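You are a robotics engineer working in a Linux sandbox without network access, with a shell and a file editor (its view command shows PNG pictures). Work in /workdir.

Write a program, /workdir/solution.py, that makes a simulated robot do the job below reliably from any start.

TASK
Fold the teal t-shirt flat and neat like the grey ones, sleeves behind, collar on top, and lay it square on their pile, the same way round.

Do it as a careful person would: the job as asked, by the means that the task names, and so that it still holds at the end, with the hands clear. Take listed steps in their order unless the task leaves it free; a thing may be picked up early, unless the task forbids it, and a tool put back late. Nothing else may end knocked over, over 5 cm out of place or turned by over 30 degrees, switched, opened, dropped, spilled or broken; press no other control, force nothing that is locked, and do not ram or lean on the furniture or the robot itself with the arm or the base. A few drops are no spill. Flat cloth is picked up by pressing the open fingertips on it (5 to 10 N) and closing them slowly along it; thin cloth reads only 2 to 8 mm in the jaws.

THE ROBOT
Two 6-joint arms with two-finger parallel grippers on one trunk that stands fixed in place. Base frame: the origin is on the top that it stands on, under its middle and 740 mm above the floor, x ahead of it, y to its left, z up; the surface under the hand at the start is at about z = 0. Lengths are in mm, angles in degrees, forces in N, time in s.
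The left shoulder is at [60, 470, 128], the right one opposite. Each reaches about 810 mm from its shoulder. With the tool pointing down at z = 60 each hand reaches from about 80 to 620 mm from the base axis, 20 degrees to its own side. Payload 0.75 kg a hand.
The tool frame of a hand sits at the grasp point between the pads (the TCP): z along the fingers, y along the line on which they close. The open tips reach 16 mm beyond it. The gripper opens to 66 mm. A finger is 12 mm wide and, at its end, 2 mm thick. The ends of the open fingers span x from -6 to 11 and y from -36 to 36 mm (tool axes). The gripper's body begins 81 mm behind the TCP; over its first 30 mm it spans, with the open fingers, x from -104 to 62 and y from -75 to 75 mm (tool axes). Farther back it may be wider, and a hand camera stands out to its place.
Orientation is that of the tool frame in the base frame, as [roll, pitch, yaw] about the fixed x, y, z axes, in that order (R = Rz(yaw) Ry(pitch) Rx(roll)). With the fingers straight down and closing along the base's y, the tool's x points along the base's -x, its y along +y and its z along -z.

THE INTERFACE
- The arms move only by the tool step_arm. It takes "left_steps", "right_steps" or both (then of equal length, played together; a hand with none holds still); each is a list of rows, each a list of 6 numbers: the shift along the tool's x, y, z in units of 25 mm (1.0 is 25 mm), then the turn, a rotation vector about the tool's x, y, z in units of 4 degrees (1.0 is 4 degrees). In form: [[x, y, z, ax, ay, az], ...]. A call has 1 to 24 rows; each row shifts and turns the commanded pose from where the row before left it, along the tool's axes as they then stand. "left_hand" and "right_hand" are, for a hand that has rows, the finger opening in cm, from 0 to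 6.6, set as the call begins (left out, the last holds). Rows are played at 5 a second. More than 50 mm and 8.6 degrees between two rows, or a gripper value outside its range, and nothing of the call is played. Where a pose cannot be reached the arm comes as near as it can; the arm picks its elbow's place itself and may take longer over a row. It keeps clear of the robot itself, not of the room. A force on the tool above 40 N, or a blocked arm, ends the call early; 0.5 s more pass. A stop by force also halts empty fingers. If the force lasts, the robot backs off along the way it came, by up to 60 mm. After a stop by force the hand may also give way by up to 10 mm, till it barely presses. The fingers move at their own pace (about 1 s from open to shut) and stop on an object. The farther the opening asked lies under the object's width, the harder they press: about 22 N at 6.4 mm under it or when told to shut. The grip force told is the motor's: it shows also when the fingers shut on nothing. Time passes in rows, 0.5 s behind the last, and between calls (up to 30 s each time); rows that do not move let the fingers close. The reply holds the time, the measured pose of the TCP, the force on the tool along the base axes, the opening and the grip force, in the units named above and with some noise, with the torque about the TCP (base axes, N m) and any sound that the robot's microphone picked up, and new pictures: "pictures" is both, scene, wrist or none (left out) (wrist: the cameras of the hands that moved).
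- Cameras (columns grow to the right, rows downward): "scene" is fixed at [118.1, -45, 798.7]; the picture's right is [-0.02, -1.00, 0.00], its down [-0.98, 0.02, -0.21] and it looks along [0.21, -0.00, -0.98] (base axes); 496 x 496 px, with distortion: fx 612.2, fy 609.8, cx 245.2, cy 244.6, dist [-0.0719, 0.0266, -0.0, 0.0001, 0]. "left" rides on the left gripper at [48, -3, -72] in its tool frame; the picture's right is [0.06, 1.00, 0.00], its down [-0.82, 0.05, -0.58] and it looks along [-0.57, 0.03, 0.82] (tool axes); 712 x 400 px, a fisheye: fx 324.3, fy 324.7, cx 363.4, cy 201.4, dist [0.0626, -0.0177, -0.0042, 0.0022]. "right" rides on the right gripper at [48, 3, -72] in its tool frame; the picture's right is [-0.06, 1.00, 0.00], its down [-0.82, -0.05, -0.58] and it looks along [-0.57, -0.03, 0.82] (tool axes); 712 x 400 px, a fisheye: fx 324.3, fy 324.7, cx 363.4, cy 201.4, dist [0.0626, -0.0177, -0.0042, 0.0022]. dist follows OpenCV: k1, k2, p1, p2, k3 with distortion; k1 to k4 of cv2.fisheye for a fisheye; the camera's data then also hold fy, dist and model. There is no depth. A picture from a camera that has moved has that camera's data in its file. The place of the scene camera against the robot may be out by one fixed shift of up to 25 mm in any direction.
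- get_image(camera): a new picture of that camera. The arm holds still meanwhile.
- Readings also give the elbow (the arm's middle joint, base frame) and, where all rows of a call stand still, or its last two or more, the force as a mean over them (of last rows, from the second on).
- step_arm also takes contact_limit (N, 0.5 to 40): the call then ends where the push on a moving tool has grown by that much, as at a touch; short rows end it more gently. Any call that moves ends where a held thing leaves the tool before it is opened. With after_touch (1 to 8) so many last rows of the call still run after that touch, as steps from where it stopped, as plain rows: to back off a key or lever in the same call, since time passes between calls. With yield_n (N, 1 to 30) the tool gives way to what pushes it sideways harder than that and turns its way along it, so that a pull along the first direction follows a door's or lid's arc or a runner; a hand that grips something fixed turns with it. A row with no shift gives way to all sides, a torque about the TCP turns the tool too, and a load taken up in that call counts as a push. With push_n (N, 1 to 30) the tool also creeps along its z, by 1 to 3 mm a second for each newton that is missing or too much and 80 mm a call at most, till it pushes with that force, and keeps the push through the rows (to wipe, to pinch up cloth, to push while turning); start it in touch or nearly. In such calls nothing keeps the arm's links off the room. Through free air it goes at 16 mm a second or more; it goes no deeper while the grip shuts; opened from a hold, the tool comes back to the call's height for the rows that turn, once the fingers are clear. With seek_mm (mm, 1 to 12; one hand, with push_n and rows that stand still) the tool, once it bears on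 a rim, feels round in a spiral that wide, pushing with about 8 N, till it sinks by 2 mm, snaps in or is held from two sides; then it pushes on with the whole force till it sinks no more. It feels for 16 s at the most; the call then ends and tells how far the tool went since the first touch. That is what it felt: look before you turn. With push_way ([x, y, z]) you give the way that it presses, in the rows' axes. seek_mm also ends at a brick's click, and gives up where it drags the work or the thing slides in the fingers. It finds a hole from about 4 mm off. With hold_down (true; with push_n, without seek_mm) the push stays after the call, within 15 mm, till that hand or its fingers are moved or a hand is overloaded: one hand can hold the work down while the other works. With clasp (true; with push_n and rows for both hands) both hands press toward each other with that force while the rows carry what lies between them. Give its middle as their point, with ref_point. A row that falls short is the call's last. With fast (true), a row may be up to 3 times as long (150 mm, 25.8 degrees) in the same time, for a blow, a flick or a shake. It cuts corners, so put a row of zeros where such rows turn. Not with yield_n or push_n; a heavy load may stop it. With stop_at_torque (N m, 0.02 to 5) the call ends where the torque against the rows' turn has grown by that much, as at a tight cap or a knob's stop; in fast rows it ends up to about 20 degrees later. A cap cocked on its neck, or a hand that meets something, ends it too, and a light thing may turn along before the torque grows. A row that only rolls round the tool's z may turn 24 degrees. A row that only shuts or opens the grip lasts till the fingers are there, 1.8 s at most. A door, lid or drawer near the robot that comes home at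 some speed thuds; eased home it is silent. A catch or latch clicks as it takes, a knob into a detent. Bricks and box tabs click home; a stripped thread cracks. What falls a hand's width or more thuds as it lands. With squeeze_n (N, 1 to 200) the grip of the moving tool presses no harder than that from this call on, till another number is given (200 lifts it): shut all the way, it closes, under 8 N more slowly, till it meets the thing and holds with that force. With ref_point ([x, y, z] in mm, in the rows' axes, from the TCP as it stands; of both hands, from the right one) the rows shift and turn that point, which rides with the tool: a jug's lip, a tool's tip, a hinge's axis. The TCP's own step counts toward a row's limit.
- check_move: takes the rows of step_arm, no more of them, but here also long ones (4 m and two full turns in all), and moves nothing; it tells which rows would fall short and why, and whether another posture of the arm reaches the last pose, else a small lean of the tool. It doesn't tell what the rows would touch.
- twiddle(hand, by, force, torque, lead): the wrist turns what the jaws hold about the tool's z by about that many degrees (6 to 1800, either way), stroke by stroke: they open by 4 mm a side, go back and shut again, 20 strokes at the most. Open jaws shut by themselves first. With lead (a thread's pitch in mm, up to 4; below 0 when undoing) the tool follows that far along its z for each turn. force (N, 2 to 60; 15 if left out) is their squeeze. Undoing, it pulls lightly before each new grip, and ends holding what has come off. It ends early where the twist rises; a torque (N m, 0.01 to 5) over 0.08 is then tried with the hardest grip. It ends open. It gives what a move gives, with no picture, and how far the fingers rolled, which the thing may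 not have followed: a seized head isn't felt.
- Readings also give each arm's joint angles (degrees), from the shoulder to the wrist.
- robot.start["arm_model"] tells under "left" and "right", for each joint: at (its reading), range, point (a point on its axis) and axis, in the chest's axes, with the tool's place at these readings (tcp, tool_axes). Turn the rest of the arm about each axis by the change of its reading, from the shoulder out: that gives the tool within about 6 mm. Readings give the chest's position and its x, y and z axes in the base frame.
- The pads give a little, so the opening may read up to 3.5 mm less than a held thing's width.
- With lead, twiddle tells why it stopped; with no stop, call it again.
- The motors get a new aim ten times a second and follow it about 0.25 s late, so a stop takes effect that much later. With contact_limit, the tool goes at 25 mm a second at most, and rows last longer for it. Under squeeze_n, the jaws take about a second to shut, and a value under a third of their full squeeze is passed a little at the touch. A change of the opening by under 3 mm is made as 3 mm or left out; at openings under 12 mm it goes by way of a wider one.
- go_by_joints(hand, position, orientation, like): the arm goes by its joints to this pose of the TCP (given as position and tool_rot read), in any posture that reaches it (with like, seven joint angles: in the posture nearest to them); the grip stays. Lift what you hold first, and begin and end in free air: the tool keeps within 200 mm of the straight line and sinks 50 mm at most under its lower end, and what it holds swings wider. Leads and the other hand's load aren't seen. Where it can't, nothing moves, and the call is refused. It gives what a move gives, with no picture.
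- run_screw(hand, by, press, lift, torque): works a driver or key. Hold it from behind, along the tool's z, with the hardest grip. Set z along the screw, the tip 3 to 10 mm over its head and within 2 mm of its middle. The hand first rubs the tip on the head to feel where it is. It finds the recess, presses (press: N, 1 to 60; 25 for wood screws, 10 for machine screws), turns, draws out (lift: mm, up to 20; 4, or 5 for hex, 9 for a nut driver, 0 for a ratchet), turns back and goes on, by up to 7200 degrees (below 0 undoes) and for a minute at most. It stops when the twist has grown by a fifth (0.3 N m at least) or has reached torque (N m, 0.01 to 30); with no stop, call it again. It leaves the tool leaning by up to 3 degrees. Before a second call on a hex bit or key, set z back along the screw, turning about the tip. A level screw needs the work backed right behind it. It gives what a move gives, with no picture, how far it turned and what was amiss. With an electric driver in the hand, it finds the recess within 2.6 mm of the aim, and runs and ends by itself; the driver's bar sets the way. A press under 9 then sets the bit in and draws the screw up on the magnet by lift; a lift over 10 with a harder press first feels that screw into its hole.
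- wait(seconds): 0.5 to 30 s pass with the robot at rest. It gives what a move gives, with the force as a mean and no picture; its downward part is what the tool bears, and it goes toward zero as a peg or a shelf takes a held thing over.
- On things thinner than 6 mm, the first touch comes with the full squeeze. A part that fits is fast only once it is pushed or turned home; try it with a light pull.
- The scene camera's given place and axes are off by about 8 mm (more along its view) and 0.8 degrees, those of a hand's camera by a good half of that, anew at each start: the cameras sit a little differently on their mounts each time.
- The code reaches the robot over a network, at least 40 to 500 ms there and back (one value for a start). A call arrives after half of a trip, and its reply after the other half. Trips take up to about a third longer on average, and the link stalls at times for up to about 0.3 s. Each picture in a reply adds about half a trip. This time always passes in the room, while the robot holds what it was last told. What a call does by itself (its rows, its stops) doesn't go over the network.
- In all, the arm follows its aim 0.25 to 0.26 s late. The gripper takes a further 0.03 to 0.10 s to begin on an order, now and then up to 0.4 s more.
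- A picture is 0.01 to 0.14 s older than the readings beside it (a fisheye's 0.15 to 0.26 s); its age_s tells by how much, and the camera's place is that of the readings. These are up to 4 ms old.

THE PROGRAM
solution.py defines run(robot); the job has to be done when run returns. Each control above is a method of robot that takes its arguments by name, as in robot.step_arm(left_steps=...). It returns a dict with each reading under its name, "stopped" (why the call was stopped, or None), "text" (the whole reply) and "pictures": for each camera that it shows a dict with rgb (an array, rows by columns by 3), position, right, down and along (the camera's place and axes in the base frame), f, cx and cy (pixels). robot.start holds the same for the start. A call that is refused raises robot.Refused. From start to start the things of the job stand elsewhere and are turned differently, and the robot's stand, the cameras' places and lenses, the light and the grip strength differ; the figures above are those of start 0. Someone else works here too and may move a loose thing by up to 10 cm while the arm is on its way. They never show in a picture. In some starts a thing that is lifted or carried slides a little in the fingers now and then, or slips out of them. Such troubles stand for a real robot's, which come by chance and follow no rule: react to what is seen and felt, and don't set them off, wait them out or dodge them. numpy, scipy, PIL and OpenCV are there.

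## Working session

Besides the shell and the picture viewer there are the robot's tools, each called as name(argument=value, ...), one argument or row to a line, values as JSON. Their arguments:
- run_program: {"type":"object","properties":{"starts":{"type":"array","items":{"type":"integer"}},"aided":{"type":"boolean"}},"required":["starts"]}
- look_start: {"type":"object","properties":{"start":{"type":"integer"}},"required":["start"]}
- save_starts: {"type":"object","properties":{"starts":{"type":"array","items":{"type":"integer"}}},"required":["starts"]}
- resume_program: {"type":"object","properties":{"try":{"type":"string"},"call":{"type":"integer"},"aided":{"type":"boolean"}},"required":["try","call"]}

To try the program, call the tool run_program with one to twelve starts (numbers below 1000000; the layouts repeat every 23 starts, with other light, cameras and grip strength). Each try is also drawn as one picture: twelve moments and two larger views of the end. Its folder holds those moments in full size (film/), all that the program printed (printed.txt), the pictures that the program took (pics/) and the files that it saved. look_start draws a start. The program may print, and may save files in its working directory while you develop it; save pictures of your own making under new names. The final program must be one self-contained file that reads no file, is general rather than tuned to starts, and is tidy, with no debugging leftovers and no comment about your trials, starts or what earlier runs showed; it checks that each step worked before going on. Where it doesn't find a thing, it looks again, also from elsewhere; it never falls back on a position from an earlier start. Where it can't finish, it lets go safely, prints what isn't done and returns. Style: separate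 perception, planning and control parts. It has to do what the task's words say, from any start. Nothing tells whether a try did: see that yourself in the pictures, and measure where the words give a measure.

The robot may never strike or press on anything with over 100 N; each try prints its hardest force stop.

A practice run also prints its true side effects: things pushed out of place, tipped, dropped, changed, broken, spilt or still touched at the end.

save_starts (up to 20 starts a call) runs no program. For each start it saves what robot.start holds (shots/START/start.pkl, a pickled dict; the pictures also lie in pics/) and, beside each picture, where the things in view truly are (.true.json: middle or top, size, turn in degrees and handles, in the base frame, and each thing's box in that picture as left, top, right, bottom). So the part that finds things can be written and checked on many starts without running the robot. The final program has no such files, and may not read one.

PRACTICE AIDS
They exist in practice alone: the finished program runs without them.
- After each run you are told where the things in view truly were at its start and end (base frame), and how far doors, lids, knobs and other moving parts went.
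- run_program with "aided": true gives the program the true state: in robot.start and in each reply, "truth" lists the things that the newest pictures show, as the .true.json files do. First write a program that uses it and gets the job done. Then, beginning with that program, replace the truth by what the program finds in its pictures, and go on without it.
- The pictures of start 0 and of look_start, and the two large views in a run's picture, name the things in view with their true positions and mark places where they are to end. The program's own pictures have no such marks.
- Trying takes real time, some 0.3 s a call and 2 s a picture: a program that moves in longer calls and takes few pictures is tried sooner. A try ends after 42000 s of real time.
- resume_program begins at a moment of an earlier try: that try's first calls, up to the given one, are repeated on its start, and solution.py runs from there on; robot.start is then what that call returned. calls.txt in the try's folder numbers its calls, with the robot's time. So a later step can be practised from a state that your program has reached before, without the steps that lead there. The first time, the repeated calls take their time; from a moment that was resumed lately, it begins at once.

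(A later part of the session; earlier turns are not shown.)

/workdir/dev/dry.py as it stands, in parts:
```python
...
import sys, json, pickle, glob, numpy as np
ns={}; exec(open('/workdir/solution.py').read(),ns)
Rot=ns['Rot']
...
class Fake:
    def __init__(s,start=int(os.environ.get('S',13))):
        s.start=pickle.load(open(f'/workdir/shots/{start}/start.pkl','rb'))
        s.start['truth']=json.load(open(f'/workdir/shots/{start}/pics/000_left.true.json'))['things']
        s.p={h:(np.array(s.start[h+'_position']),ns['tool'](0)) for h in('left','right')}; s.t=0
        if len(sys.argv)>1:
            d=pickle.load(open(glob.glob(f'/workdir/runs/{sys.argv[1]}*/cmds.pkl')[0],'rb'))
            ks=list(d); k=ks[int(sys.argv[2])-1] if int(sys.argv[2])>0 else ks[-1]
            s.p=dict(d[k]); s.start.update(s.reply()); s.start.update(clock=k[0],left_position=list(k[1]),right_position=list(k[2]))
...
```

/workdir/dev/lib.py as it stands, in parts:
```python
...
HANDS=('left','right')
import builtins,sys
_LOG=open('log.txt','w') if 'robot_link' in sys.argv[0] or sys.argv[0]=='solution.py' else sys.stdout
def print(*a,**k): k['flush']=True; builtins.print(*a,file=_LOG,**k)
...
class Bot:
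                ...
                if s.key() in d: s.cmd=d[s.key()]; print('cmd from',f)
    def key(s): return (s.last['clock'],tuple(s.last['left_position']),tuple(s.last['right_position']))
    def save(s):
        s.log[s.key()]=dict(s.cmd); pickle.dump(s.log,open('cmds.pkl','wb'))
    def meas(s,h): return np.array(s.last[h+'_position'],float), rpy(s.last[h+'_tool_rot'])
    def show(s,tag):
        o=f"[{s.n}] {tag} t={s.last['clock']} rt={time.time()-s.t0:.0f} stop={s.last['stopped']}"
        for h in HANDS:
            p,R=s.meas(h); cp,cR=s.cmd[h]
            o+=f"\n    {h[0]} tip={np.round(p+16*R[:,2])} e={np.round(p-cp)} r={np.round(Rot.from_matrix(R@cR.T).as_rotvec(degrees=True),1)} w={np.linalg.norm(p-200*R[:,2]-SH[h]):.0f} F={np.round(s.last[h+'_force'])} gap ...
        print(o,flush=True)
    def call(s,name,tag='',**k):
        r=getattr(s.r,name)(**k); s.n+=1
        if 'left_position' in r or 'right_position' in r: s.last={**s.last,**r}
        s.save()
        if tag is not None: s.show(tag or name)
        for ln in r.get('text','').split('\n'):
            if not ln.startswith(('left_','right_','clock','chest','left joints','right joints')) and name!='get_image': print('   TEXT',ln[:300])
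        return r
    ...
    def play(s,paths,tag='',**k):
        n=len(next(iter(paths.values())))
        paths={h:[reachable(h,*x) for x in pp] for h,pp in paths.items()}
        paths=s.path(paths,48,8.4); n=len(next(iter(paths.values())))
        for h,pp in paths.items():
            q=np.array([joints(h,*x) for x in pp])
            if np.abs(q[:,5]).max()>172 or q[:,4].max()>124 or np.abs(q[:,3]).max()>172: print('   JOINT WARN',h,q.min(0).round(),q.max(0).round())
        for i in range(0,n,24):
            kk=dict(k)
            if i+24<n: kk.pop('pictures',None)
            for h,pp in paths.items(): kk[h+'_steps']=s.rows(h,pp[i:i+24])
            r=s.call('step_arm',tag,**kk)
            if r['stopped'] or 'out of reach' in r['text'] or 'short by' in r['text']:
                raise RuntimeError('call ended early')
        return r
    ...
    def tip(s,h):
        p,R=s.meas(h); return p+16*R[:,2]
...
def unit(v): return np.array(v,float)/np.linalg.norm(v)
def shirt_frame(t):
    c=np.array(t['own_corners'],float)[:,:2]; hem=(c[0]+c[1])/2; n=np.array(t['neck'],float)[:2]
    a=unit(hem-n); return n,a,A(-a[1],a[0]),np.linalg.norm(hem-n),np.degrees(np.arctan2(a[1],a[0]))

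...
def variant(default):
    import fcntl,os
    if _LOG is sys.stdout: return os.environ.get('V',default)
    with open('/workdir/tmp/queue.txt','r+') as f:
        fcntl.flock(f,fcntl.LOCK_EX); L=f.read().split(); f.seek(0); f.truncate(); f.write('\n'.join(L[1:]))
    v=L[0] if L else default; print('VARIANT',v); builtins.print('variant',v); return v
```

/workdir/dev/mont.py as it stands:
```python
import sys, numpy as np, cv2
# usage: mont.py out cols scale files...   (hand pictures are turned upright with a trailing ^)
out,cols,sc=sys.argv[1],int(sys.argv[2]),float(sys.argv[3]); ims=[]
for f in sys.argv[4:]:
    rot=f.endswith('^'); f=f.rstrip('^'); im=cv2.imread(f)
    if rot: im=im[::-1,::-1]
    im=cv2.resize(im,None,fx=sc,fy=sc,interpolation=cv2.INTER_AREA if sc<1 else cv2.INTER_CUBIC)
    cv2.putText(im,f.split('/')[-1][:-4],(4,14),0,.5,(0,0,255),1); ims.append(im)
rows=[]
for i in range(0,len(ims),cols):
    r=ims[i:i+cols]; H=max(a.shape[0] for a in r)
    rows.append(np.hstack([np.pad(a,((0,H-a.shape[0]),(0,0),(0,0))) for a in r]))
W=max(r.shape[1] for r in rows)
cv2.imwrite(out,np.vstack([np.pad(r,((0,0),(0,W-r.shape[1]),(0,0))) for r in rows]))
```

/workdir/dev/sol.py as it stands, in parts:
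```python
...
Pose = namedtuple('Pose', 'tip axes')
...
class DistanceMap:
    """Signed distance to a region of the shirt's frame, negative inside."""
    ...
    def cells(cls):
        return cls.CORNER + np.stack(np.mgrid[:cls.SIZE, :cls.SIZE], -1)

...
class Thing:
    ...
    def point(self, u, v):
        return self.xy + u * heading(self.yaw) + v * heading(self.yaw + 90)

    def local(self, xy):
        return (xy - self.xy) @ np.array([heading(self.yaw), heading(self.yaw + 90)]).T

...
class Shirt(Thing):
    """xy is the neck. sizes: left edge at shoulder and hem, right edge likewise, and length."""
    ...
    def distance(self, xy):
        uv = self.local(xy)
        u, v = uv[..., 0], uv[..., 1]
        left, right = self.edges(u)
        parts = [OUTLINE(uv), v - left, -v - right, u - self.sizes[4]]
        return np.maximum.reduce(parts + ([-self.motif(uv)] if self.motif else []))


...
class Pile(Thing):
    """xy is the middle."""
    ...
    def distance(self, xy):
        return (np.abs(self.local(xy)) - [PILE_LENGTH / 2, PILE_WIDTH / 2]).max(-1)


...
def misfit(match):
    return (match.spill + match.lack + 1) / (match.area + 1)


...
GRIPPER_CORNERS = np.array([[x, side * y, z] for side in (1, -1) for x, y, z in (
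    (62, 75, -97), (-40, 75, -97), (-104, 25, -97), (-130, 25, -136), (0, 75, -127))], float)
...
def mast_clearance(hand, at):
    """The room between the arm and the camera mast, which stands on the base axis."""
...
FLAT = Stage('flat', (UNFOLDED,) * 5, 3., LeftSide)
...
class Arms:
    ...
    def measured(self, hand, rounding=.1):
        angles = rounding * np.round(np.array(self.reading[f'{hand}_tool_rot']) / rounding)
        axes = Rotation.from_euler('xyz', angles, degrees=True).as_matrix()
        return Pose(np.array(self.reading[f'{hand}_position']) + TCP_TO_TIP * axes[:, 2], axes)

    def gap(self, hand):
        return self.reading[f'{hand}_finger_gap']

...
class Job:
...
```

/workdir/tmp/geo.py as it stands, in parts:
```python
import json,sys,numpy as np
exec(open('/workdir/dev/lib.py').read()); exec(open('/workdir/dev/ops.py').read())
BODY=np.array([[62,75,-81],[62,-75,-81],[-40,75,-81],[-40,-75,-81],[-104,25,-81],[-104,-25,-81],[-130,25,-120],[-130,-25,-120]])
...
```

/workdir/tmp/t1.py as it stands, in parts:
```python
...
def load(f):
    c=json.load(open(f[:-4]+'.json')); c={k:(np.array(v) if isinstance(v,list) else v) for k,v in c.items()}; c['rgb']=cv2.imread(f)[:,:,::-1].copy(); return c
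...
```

```bash
cd /workdir; cat > dev/har.py <<'E'


# ======================= development harness (not part of the final program) =======================
import builtins, sys, time, traceback, pickle
_LOG = sys.stdout if 'fake' in sys.argv[0] else open('log.txt', 'w')
def log(*a): builtins.print(*a, file=_LOG, flush=True)
_S = dict(n=0, pic=0, t0=time.time(), job=None, truth=None)
def _who():
    names = [f.name for f in traceback.extract_stack() if not f.name.startswith(('_', '<')) and f.name not in ('run', 'do', 'move', 'call', 'main', 'stay')]
    return '/'.join(names[-2:])
def _truth(r):
    o = []
    for t in r.get('truth', []):
        if 'grey' in t['name']: o.append(f"GREY {t['centre']} {t['yaw']}")
        elif t['name'].startswith('teal'): o.append('TRUTH ' + str({k: v for k, v in t.items() if k not in ('name', 'box')}).replace('.0,', ',').replace('.0]', ']'))
    for l in sorted(o):
        if l not in (_S['truth'] or []): log('   ', l)
    if o: _S['truth'] = o
class _Spy:
    def __init__(s, r): s.r = r; s.start = r.start; s.Refused = r.Refused; _truth(r.start)
    def __getattr__(s, name):
        def call(**k):
            r = getattr(s.r, name)(**k); _S['n'] += 1
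            o = f"[{_S['n']}] {_who()} {name if name != 'step_arm' else len(k.get('left_steps') or k.get('right_steps'))} t={r.get('clock')} rt={time.time() - _S['t0']:.0f}"
            if name == 'step_arm':
                for h in HANDS:
                    if h + '_steps' in k:
                        R = Rotation.from_euler('xyz', r[h + '_tool_rot'], degrees=True).as_matrix()
                        o += f" | {h[0]} {np.round(np.array(r[h + '_position']) + 16 * R[:, 2]).astype(int)} F={np.round(r[h + '_force']).astype(int)} gap={r[h + '_finger_gap']} gf={r[h + '_gripper_force']}"
                for ln in r.get('text', '').split('\n'):
                    if not ln.startswith(('left_', 'right_', 'clock', 'chest', 'left joints', 'right joints')): o += '\n    TEXT ' + ln[:300]
            log(o); _truth(r); return r
        return call
_fit = fit
def fit(view, thing, doubt):
    m = _fit(view, thing, doubt); t = m.thing; _S['pic'] += 1
    log(f"    FIT {_S['pic']} {type(t).__name__} xy={t.xy.round()} yaw={t.yaw:.1f} sizes={[round(v) for v in t.sizes]} spill={m.spill:.0f} lack={m.lack:.0f} area={m.area:.0f} mis={misfit(m):.3f}")
    if misfit(m) < .06 or 'survey' not in _who():
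        im = np.clip(view.rgb[:, :, ::-1] * np.where(view.seen, 1.25, .6)[..., None], 0, 255).astype(np.uint8)
        P = np.dstack([view.cells, np.full(view.cells.shape[:2], view.z)]).reshape(-1, 3)
        ins = (view.distance(t, P) < 0).reshape(view.seen.shape)
        im[view.found & ~ndimage.binary_erosion(view.found)] = (255, 255, 255); im[ins & ~ndimage.binary_erosion(ins, border_value=1)] = (0, 0, 255)
        c = len(im) // 2; im = im[::-1, ::-1].copy(); cv2.drawMarker(im, (c, c), (0, 255, 255), 0, 8)
        cv2.imwrite(f"fit{_S['pic']:03d}_{_S['n']:03d}_{_who().split('/')[0]}.jpg", im)
    return m
_close = Job.close_look
def _close_look(self, hand, picture, thing, *a):
    t = _close(self, hand, picture, thing, *a); c = self.arms.measured(hand).tip[:2]
    log(f"    NEAR {hand} tip at uv={t.local(c).round()} expected {thing.local(c).round()} offset={None if self.offset is None else np.round(self.offset)}"); return t
Job.close_look = _close_look
def _variant():
    import fcntl, os
    if _LOG is sys.stdout: return os.environ.get('V', '')
    with open('/workdir/tmp/queue.txt', 'r+') as f:
        fcntl.flock(f, fcntl.LOCK_EX); L = f.read().split('\n'); f.seek(0); f.truncate(); f.write('\n'.join(L[1:]))
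    return L[0]
_run = run
def run(robot):
    v = _variant()
    if v: log('VARIANT', v); print('variant', v); exec(v, globals())
    try: _run(_Spy(robot))
    except Exception: log(traceback.format_exc()); raise
E
cat > dev/fake.py <<'E'
"""dry run with drawn pictures: S=start python3 dev/fake.py"""
import sys, json, pickle, os, numpy as np, cv2
from scipy.spatial.transform import Rotation as Rot
os.makedirs('/workdir/tmp/fake',exist_ok=True); os.chdir('/workdir/tmp/fake'); os.system('rm -f *.jpg')
import types; M=types.ModuleType('solution'); sys.modules['solution']=M; exec(open('/workdir/solution.py').read(),M.__dict__)
L={}; exec(open('/workdir/dev/lib.py').read(),L)
class Fake:
    class Refused(Exception): pass
    def __init__(s,start=int(os.environ.get('S',13))):
        s.start=pickle.load(open(f'/workdir/shots/{start}/start.pkl','rb'))
        T=json.load(open(f'/workdir/shots/{start}/pics/000_left.true.json'))['things']
        n,a,l,_,yaw=L['shirt_frame'](T[0]); P=([t['centre'] for t in T if 'grey' in t['name']]+[[430,408,31]])[0]
        c=M.DistanceMap.cells(); s.motif=M.DistanceMap((abs(c[...,0]-207)<25)&(abs(c[...,1])<22))
        s.shirt=M.Shirt(n,yaw,M.FLAT.sizes,(3,),s.motif); s.pile=M.Pile(np.array(P[:2],float),1.); s.k=0
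        s.p={h:(np.array(s.start[h+'_position']),L['tool'](0)) for h in M.HANDS}; s.t=0; s.gap={h:66 for h in M.HANDS}; s.far=False
    def reply(s):
        r=dict(s.start); r['clock']=round(s.t,1); r['text']='clock'
        for h,(p,R) in s.p.items(): r[h+'_position']=list(p.round(1)); r[h+'_tool_rot']=list(Rot.from_matrix(R).as_euler('xyz',degrees=True)); r[h+'_finger_gap']=s.gap[h]
        return r
    def step_arm(s,**k):
        n=0;o=''
        for h in s.p:
            if h+'_hand' in k:
                assert h+'_steps' in k
                if h=='left' and s.gap[h]<9 and k[h+'_hand']>1 and s.far:
                    s.k+=1; s.far=False
                    st,xy,yaw=[(M.ONE_SIDE,(250,-348),92),(M.STRIP,(262,-348),92),(M.TUCKED,(262,-328),93),(M.ON_PILE,s.pile.point(-112,float(os.environ.get('E',0))),1),(M.ON_PILE,s.pile.point(-112,0),1)][min(4,s.k-1)]
                    s.shirt=M.Shirt(np.array(xy,float),yaw,st.sizes,(st.level,),s.motif)
                s.gap[h]=max(3.6 if np.random.rand()>float(os.environ.get('MISS',0)) else 0,k[h+'_hand']*10)
            p,R=s.p[h]; Q=[]; cl=999; po=999; assert len(k.get(h+'_steps',[0]))in range(1,25)
            for row in k.get(h+'_steps',[]):
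                row=np.array(row); assert np.linalg.norm(row[:3])<=2.001 and np.linalg.norm(row[3:])<=2.15,row
                p=p+R@row[:3]*25; R=R@Rot.from_rotvec(row[3:]*4,degrees=True).as_matrix(); Q.append(L['joints'](h,p,R)); at=M.Pose(p+16*R[:,2],R)
                cl=min(cl,(at.tip+M.GRIPPER_CORNERS@R.T)[:,2].min()); po=min(po,M.mast_clearance(h,at))
                if h=='left' and s.gap[h]<9 and (at.tip[2]>80 or s.k>=4): s.far=True
            s.p[h]=(p,R); n=max(n,len(Q))
            if Q and (np.abs(Q)[:,3].max()>160 or np.max(Q,0)[4]>118 or np.abs(Q)[:,5].max()>165 or cl<30 or po<40): o+=f" {h[0]} j5 {np.abs(Q)[:,3].max():.0f} j6 {np.max(Q,0)[4]:.0f} j7 {np.min(Q,0)[5]:.0f}..{np.max(Q,0)[5]:.0f} clear {cl:.0f} pole {po:.0f}"
        s.t+=n*.2+.6
        if o: print('WARN',o)
        return s.reply()
    def get_image(s,camera):
        c=dict(s.start['pictures'][camera]); E=Rot.from_rotvec([.5,-.4,.4],degrees=True).as_matrix(); eye=c['position']+[22,-15,8]
        if camera!='scene':
            p0=np.array(s.start[camera+'_position']); R0=L['rpy'](s.start[camera+'_tool_rot']); p,R=s.p[camera]; D=R@R0.T
            c['position']=p+D@(c['position']-p0)
            for a in('right','down','along'): c[a]=D@c[a]
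            E=Rot.from_rotvec([3,-2.5,2],degrees=True).as_matrix(); tip=p+16*R[:,2]; eye=tip+E@(c['position']-tip)+[0,0,3]
            print('    true uv',s.shirt.local(tip[:2]).round(),s.pile.local(tip[:2]).round())
        H,W=c['rgb'].shape[:2]; v,u=np.mgrid[:H,:W]; x=(u-c['cx'])/c['f']; y=(v-c['cy'])/c['fy']; r=np.hypot(x,y)+1e-9; k=c['dist']
        t=np.linspace(0,1.4 if camera!='scene' else .7,300); rr=t*np.polyval([*k[3::-1],1],t*t) if camera!='scene' else np.tan(t)*np.polyval([k[1],k[0],1],np.tan(t)**2)
        th=np.interp(r,rr,t); d=np.stack([np.sin(th)*x/r,np.sin(th)*y/r,np.cos(th)],-1)@np.array([c['right'],c['down'],c['along']])@E.T
        hit=lambda z:eye[:2]+d[...,:2]*(z-eye[2])/np.minimum(d[...,2:],-1e-3)
        im=np.zeros((H,W,3),np.uint8); im[:]=(150,125,65)
        for z in (5,20,38): im[s.pile.distance(hit(z))<0]=(95,95,95)
        q=s.pile.local(hit(41)); im[(abs(np.hypot(q[...,0]+115,q[...,1])-60)<2)&(q[...,0]>-115)]=(70,70,70)
        z=s.shirt.levels[0]; im[M.replace(s.shirt,motif=None).distance(hit(z))<0]=(190,180,160); im[s.shirt.distance(hit(z))<0]=(60,95,97)
        c['rgb']=im; r=s.reply(); r['pictures']={camera:c}; return r
    def wait(s,**k): return s.reply()
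M.run(Fake())
E
cat > dev/mk.sh <<'E'
#!/bin/bash
cd /workdir; cat dev/sol.py dev/har.py $1 > solution.py
E
chmod +x dev/mk.sh; dev/mk.sh; : > tmp/queue.txt; time S=22 python3 dev/fake.py 2>&1 | sed 's/F=\[[^]]*\] //g; s/ gf=[0-9.]*//g' | cut -c1-170
```

```text
[1] survey/table_pictures 11 t=2.8 rt=0 | l [260 400 200] gap=66 | r [ 220 -470  300] gap=66
[2] table_pictures/picture get_image t=2.8 rt=0
    FIT 1 Shirt xy=[47. 45.] yaw=9.8 sizes=[600, 600, 600, 600, 600] spill=0 lack=2027 area=188662 mis=0.011
    FIT 2 Shirt xy=[ 155. -161.] yaw=91.1 sizes=[113, 97, 600, 600, 600] spill=52126 lack=19980 area=153376 mis=0.470
    FIT 3 Shirt xy=[ 143. -173.] yaw=87.1 sizes=[107, 112, 121, 93, 600] spill=54875 lack=13496 area=112540 mis=0.608
    FIT 4 Shirt xy=[387. -65.] yaw=99.0 sizes=[136, 130, 131, 121, 339] spill=73922 lack=1156 area=100908 mis=0.744
[3] make/take_hold 12 t=5.8 rt=3 | l [400 318 200] gap=66.0 | r [250   5 200] gap=66.0
[4] home_in/look 13 t=9.0 rt=3 | l [455 214  44] gap=66.0 | r [ 90 160  44] gap=66.0
    true uv [406. 106.] [  20. -295.]
[5] look/picture get_image t=9.0 rt=3
    true uv [ 37. 117.] [-346. -342.]
[6] look/picture get_image t=9.0 rt=4
    FIT 5 Shirt xy=[70. 34.] yaw=9.6 sizes=[600, 600, 600, 600, 600] spill=0 lack=0 area=20272 mis=0.000
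    NEAR left tip at uv=[409. 113.] expected [431.  97.] offset=None
    FIT 6 Shirt xy=[66.  8.] yaw=9.7 sizes=[600, 600, 600, 600, 600] spill=0 lack=0 area=13496 mis=0.000
    NEAR right tip at uv=[ 49. 145.] expected [ 62. 105.] offset=None
WARN  r j5 27 j6 84 j7 95..95 clear 80 pole 32
[7] home_in/look 5 t=10.6 rt=4 | l [509 206  44] gap=66.0 | r [ 80 118  44] gap=66.0
    true uv [458.  89.] [  74. -303.]
[8] look/picture get_image t=10.6 rt=4
    true uv [20. 78.] [-357. -384.]
[9] look/picture get_image t=10.6 rt=5
    FIT 7 Shirt xy=[68. 47.] yaw=8.2 sizes=[600, 600, 600, 600, 600] spill=0 lack=0 area=15710 mis=0.000
    NEAR left tip at uv=[459.  95.] expected [461.  96.] offset=[ 22. -24.]
    FIT 8 Shirt xy=[65.  9.] yaw=9.3 sizes=[600, 600, 600, 600, 600] spill=0 lack=58 area=14620 mis=0.004
    NEAR right tip at uv=[ 32. 105.] expected [ 32. 106.] offset=[ 22. -24.]
WARN  r j5 16 j6 84 j7 94..95 clear 81 pole 34
[10] take_hold/pinch 2 t=11.6 rt=5 | l [510 208  16] gap=40.0 | r [ 80 119  16] gap=40.0
WARN  r j5 16 j6 83 j7 94..94 clear 74 pole 37
[11] pinch/settle 1 t=12.4 rt=5 | l [510 208   9] gap=40.0 | r [ 80 119   9] gap=40.0
WARN  r j5 16 j6 83 j7 94..94 clear 74 pole 37
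[12] take_hold/pinch 5 t=14.0 rt=5 | l [510 208   9] gap=40.0 | r [ 80 119   9] gap=40.0
WARN  r j5 16 j6 83 j7 94..94 clear 74 pole 37
[13] take_hold/pinch 6 t=15.8 rt=5 | l [510 208  10] gap=3.6 | r [ 80 119  10] gap=3.6
WARN  r j5 16 j6 86 j7 94..94 clear 100 pole 27
[14] make/take_hold 2 t=16.8 rt=5 | l [513 188  62] gap=3.6 | r [88 99 62] gap=3.6
WARN  r j5 14 j6 119 j7 -54..87 clear 163 pole 33
[15] fold_sides_and_hem/make 22 t=21.8 rt=5 | l [535 110 417] gap=3.6 | r [ 538 -327  416] gap=3.6
[16] fold_sides_and_hem/make 22 t=26.8 rt=5 | l [160 110  24] gap=3.6 | r [ 163 -327   24] gap=3.6
[17] fold_sides_and_hem/let_go 1 t=27.6 rt=5 | l [160 110  24] gap=26.0 | r [ 163 -327   24] gap=26.0
[18] fold_sides_and_hem 2 t=28.6 rt=5 | l [150 110  72] gap=26.0 | r [ 153 -327   72] gap=26.0
[19] survey/table_pictures 9 t=31.0 rt=5 | l [260 400 212] gap=26.0 | r [ 223 -471  312] gap=26.0
[20] table_pictures/picture get_image t=31.0 rt=5
    FIT 9 Shirt xy=[ 221. -341.] yaw=91.6 sizes=[600, 600, 600, 600, 600] spill=0 lack=24620 area=129310 mis=0.190
    FIT 10 Shirt xy=[ 221. -341.] yaw=91.5 sizes=[107, 97, 600, 600, 600] spill=0 lack=0 area=102868 mis=0.000
    FIT 11 Shirt xy=[ 251. -344.] yaw=91.5 sizes=[140, 132, 135, 128, 600] spill=5062 lack=1708 area=97713 mis=0.069
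    FIT 12 Shirt xy=[ 236. -278.] yaw=91.5 sizes=[129, 120, 135, 126, 414] spill=5069 lack=1847 area=97481 mis=0.071
[21] make/take_hold 7 t=33.0 rt=8 | l [307  99 112] gap=66.0 | r [ 352 -330  112] gap=66.0
[22] home_in/look 4 t=34.4 rt=8 | l [307  99  56] gap=66.0 | r [ 352 -330   56] gap=66.0
    true uv [444. -72.] [-130. -407.]
[23] look/picture get_image t=34.4 rt=9
    true uv [  14. -102.] [ -93. -837.]
[24] look/picture get_image t=34.4 rt=9
    FIT 13 Shirt xy=[ 234. -349.] yaw=90.6 sizes=[107, 97, 600, 600, 600] spill=0 lack=0 area=20000 mis=0.000
    NEAR left tip at uv=[447. -78.] expected [461. -76.] offset=[ 22. -23.]
    FIT 14 Shirt xy=[ 249. -347.] yaw=90.1 sizes=[107, 97, 600, 600, 600] spill=0 lack=0 area=13761 mis=0.000
    NEAR right tip at uv=[  17. -103.] expected [  31. -109.] offset=[ 22. -23.]
[25] home_in/look 3 t=35.6 rt=9 | l [305 112  56] gap=66.0 | r [ 358 -316   56] gap=66.0
    true uv [458. -71.] [-132. -393.]
[26] look/picture get_image t=35.6 rt=10
    true uv [  28. -109.] [ -86. -822.]
[27] look/picture get_image t=35.6 rt=10
    FIT 15 Shirt xy=[ 233. -349.] yaw=90.4 sizes=[107, 97, 600, 600, 600] spill=0 lack=0 area=17143 mis=0.000
    NEAR left tip at uv=[461. -75.] expected [461. -76.] offset=[25. -9.]
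    FIT 16 Shirt xy=[ 248. -347.] yaw=90.0 sizes=[107, 97, 600, 600, 600] spill=0 lack=0 area=15977 mis=0.000
    NEAR right tip at uv=[  31. -110.] expected [  31. -109.] offset=[25. -9.]
[28] take_hold/pinch 2 t=36.6 rt=10 | l [306 113  28] gap=40.0 | r [ 357 -316   28] gap=40.0
[29] pinch/settle 2 t=37.6 rt=10 | l [306 113   9] gap=40.0 | r [ 354 -315    9] gap=40.0
[30] take_hold/pinch 5 t=39.2 rt=10 | l [306 113   9] gap=40.0 | r [ 354 -315    9] gap=40.0
[31] take_hold/pinch 6 t=41.0 rt=10 | l [306 113  10] gap=3.6 | r [ 354 -315   10] gap=3.6
[32] make/take_hold 2 t=42.0 rt=10 | l [286 109  62] gap=3.6 | r [ 334 -316   62] gap=3.6
[33] fold_sides_and_hem/make 23 t=47.2 rt=10 | l [306 111  24] gap=3.6 | r [ 354 -313   24] gap=3.6
[34] fold_sides_and_hem/let_go 1 t=48.0 rt=10 | l [306 111  24] gap=26.0 | r [ 354 -313   24] gap=26.0
[35] fold_sides_and_hem 2 t=49.0 rt=10 | l [331 114  67] gap=26.0 | r [ 378 -311   67] gap=26.0
[36] survey/table_pictures 9 t=51.4 rt=10 | l [260 400 212] gap=26.0 | r [ 220 -470  312] gap=26.0
[37] table_pictures/picture get_image t=51.4 rt=11
    FIT 17 Shirt xy=[ 139. -351.] yaw=94.3 sizes=[600, 600, 600, 600, 600] spill=587 lack=33451 area=98433 mis=0.346
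    FIT 18 Shirt xy=[ 234. -341.] yaw=91.4 sizes=[112, 101, 600, 600, 600] spill=0 lack=36549 area=104400 mis=0.350
    FIT 19 Shirt xy=[ 235. -341.] yaw=91.7 sizes=[112, 100, 99, 73, 600] spill=0 lack=0 area=63920 mis=0.000
    FIT 20 Shirt xy=[ 222. -284.] yaw=91.6 sizes=[103, 91, 95, 69, 423] spill=947 lack=1746 area=63686 mis=0.042
WARN  l j5 20 j6 88 j7 -28..93 clear 173 pole 33
[38] make/take_hold 13 t=54.6 rt=14 | l [164  33 102] gap=66.0 | r [308  37 102] gap=66.0
WARN  l j5 21 j6 67 j7 96..96 clear 132 pole 33
[39] home_in/look 3 t=55.8 rt=14 | l [164  33  61] gap=66.0 | r [308  37  61] gap=66.0
    true uv [384.  84.] [-274. -471.]
[40] look/picture get_image t=55.8 rt=14
    true uv [383. -60.] [-130. -469.]
[41] look/picture get_image t=55.8 rt=15
    FIT 21 Shirt xy=[ 255. -357.] yaw=91.5 sizes=[112, 97, 99, 72, 600] spill=0 lack=0 area=17960 mis=0.000
    NEAR left tip at uv=[392.  81.] expected [385.  84.] offset=[25. -9.]
    FIT 22 Shirt xy=[ 256. -355.] yaw=91.4 sizes=[112, 100, 99, 73, 600] spill=0 lack=0 area=12690 mis=0.000
    NEAR right tip at uv=[390. -62.] expected [385. -60.] offset=[25. -9.]
WARN  l j5 22 j6 65 j7 97..98 clear 104 pole 29
[42] take_hold/pinch 2 t=56.8 rt=15 | l [164  26  33] gap=40.0 | r [306  32  33] gap=40.0
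WARN  l j5 23 j6 62 j7 98..99 clear 85 pole 29
[43] pinch/settle 2 t=57.8 rt=15 | l [164  26  14] gap=40.0 | r [306  32  14] gap=40.0
WARN  l j5 23 j6 61 j7 99..99 clear 85 pole 29
[44] take_hold/pinch 5 t=59.4 rt=15 | l [164  26  14] gap=40.0 | r [306  32  14] gap=40.0
WARN  l j5 23 j6 61 j7 99..99 clear 85 pole 29
[45] take_hold/pinch 6 t=61.2 rt=15 | l [164  26  15] gap=3.6 | r [306  32  15] gap=3.6
WARN  l j5 22 j6 69 j7 96..97 clear 106 pole 23
[46] make/take_hold 2 t=62.2 rt=15 | l [160   6  56] gap=3.6 | r [308  12  57] gap=3.6
WARN  l j5 30 j6 65 j7 97..113 clear 129 pole 23
[47] fold_sides_and_hem/make 8 t=64.4 rt=15 | l [ 164 -129  121] gap=3.6 | r [ 312 -123  122] gap=3.6
WARN  l j5 36 j6 36 j7 116..119 clear 63 pole 23
[48] fold_sides_and_hem/make 13 t=67.6 rt=15 | l [160  28  25] gap=3.6 | r [308  34  26] gap=3.6
[49] fold_sides_and_hem/let_go 1 t=68.4 rt=15 | l [160  28  25] gap=26.0 | r [308  34  26] gap=26.0
[50] fold_sides_and_hem 2 t=69.4 rt=15 | l [159  48  81] gap=26.0 | r [307  54  82] gap=26.0
[51] survey/table_pictures 14 t=72.8 rt=15 | l [256 400 211] gap=26.0 | r [ 221 -470  312] gap=26.0
[52] table_pictures/picture get_image t=72.8 rt=15
    FIT 23 Shirt xy=[-170. -157.] yaw=6.0 sizes=[600, 600, 600, 600, 600] spill=0 lack=21722 area=74563 mis=0.291
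    FIT 24 Shirt xy=[ 215. -416.] yaw=92.4 sizes=[89, 79, 600, 600, 600] spill=729 lack=18965 area=72202 mis=0.273
    FIT 25 Shirt xy=[ 231. -316.] yaw=92.5 sizes=[110, 97, 99, 70, 600] spill=0 lack=14319 area=68771 mis=0.208
    FIT 26 Shirt xy=[ 232. -317.] yaw=92.6 sizes=[110, 98, 98, 72, 385] spill=0 lack=0 area=51793 mis=0.000
[53] pile_from_above/look 21 t=77.6 rt=18 | l [406 355 311] gap=66.0
    true uv [ 674. -180.] [ -27. -153.]
[54] look/picture get_image t=77.6 rt=19
    FIT 27 Pile xy=[422. 490.] yaw=-1.3 sizes=[] spill=0 lack=0 area=46987 mis=0.000
[55] pile_from_above/look 4 t=79.0 rt=19 | l [408 405 311] gap=66.0
    true uv [ 725. -184.] [ -24. -102.]
[56] look/picture get_image t=79.0 rt=19
    FIT 28 Pile xy=[421. 492.] yaw=-1.2 sizes=[] spill=0 lack=0 area=45765 mis=0.000
[57] find_pile/look 24 t=84.4 rt=19 | l [327 584  97] gap=66.0
[58] find_pile/look 1 t=85.2 rt=19 | l [327 584  97] gap=66.0
    true uv [ 907. -112.] [-102.   78.]
[59] look/picture get_image t=85.2 rt=20
    FIT 29 Pile xy=[423. 501.] yaw=-1.4 sizes=[] spill=0 lack=0 area=10802 mis=0.000
    NEAR left tip at uv=[-98.  81.] expected [-96.  90.] offset=[ 23. -15.]
[60] find_pile/look 7 t=87.2 rt=20 | l [533 588  97] gap=66.0
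    true uv [ 901. -319.] [104.  78.]
[61] look/picture get_image t=87.2 rt=20
    FIT 30 Pile xy=[423. 508.] yaw=-1.1 sizes=[] spill=0 lack=0 area=14573 mis=0.000
    NEAR left tip at uv=[108.  82.] expected [108.  90.] offset=[ 23. -15.]
[62] find_pile/rise 3 t=88.4 rt=20 | l [533 588 177] gap=66.0
[63]  8 t=90.6 rt=20 | l [256 400 211] gap=66.0
WARN  l j5 17 j6 88 j7 -24..92 clear 163 pole 20
[64] make/take_hold 13 t=93.8 rt=20 | l [ 154 -108  101] gap=66.0 | r [ 314 -101  102] gap=66.0
WARN  l j5 17 j6 86 j7 90..91 clear 132 pole 21
[65] home_in/look 4 t=95.2 rt=20 | l [ 154 -108   60] gap=66.0 | r [ 314 -101   61] gap=66.0
    true uv [225.  96.] [-287. -611.]
[66] look/picture get_image t=95.2 rt=21
    true uv [224. -63.] [-127. -607.]
[67] look/picture get_image t=95.2 rt=21
    FIT 31 Shirt xy=[ 256. -331.] yaw=92.5 sizes=[108, 97, 98, 72, 385] spill=0 lack=0 area=15001 mis=0.000
    NEAR left tip at uv=[227.  92.] expected [228.  90.] offset=[ 23. -15.]
    FIT 32 Shirt xy=[ 258. -326.] yaw=92.4 sizes=[110, 98, 97, 71, 385] spill=0 lack=0 area=14087 mis=0.000
    NEAR right tip at uv=[223. -65.] expected [228. -69.] offset=[ 23. -15.]
WARN  l j5 16 j6 88 j7 89..90 clear 109 pole 24
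[68] take_hold/pinch 2 t=96.2 rt=21 | l [ 157 -107   32] gap=40.0 | r [317 -96  33] gap=40.0
WARN  l j5 16 j6 85 j7 90..90 clear 91 pole 27
[69] pinch/settle 2 t=97.2 rt=21 | l [ 161 -107   14] gap=40.0 | r [316 -96  14] gap=40.0
WARN  l j5 16 j6 85 j7 90..90 clear 91 pole 29
[70] take_hold/pinch 5 t=98.8 rt=21 | l [ 161 -107   14] gap=40.0 | r [316 -96  14] gap=40.0
WARN  l j5 16 j6 85 j7 90..90 clear 91 pole 29
[71] take_hold/pinch 6 t=100.6 rt=21 | l [ 161 -107   15] gap=3.6 | r [316 -96  15] gap=3.6
WARN  l j5 16 j6 88 j7 89..90 clear 112 pole 26
[72] make/take_hold 2 t=101.6 rt=21 | l [ 157 -103   57] gap=3.6 | r [316 -92  57] gap=3.6
WARN  l j5 26 j6 89 j7 89..104 clear 89 pole 27
[73] make 19 t=106.0 rt=21 | l [163 211  46] gap=3.6 | r [322 222  46] gap=3.6
[74] tow/let_go 1 t=106.8 rt=21 | r [322 222  46] gap=26.0
[75] tow 12 t=109.8 rt=21 | r [326 123 268] gap=26.0
[76] tow 24 t=115.2 rt=21 | l [439 530 106] gap=3.6
[77] tow 6 t=117.0 rt=21 | l [537 596  74] gap=3.6
[78] tow/let_go 1 t=117.8 rt=21 | l [537 596  74] gap=26.0
[79] tow 3 t=119.0 rt=21 | l [547 596 144] gap=26.0
[80] inspect/look 24 t=124.4 rt=21 | l [409 405 312] gap=66.0
[81] inspect/look 1 t=125.2 rt=21 | l [409 405 312] gap=66.0
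    true uv [  89. -102.] [ -23. -102.]
[82] look/picture get_image t=125.2 rt=22
    FIT 33 Shirt xy=[310. 494.] yaw=-1.7 sizes=[107, 94, 98, 69, 235] spill=0 lack=0 area=37235 mis=0.000
The shirt is folded and lies on the pile.
real	0m23.381s
user	0m23.913s
sys	0m0.922s
```

```bash
cd /workdir; python3 dev/mont.py tmp/o.png 6 1.3 tmp/fake/*home_in.jpg tmp/fake/*find_pile.jpg 2>&1 | tail -3; ls tmp/fake | head -40
```

```text
    im=cv2.resize(im,None,fx=sc,fy=sc,interpolation=cv2.INTER_AREA if sc<1 else cv2.INTER_CUBIC)
cv2.error: OpenCV(4.12.0) /io/opencv/modules/imgproc/src/resize.cpp:4208: error: (-215:Assertion failed) !ssize.empty() in function 'resize'

fit001_002_survey.jpg
fit005_006_close_look.jpg
fit006_006_close_look.jpg
fit007_009_close_look.jpg
fit008_009_close_look.jpg
fit010_020_survey.jpg
fit013_024_close_look.jpg
fit014_024_close_look.jpg
fit015_027_close_look.jpg
fit016_027_close_look.jpg
fit019_037_survey.jpg
fit020_037_survey.jpg
fit021_041_close_look.jpg
fit022_041_close_look.jpg
fit026_052_survey.jpg
fit027_054_pile_from_above.jpg
fit028_056_pile_from_above.jpg
fit029_059_close_look.jpg
fit030_061_close_look.jpg
fit031_067_close_look.jpg
fit032_067_close_look.jpg
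fit033_082_inspect.jpg
```

```bash
cd /workdir; python3 dev/mont.py tmp/o.png 6 1.3 tmp/fake/*close_look.jpg
```

```text
(no output)
```

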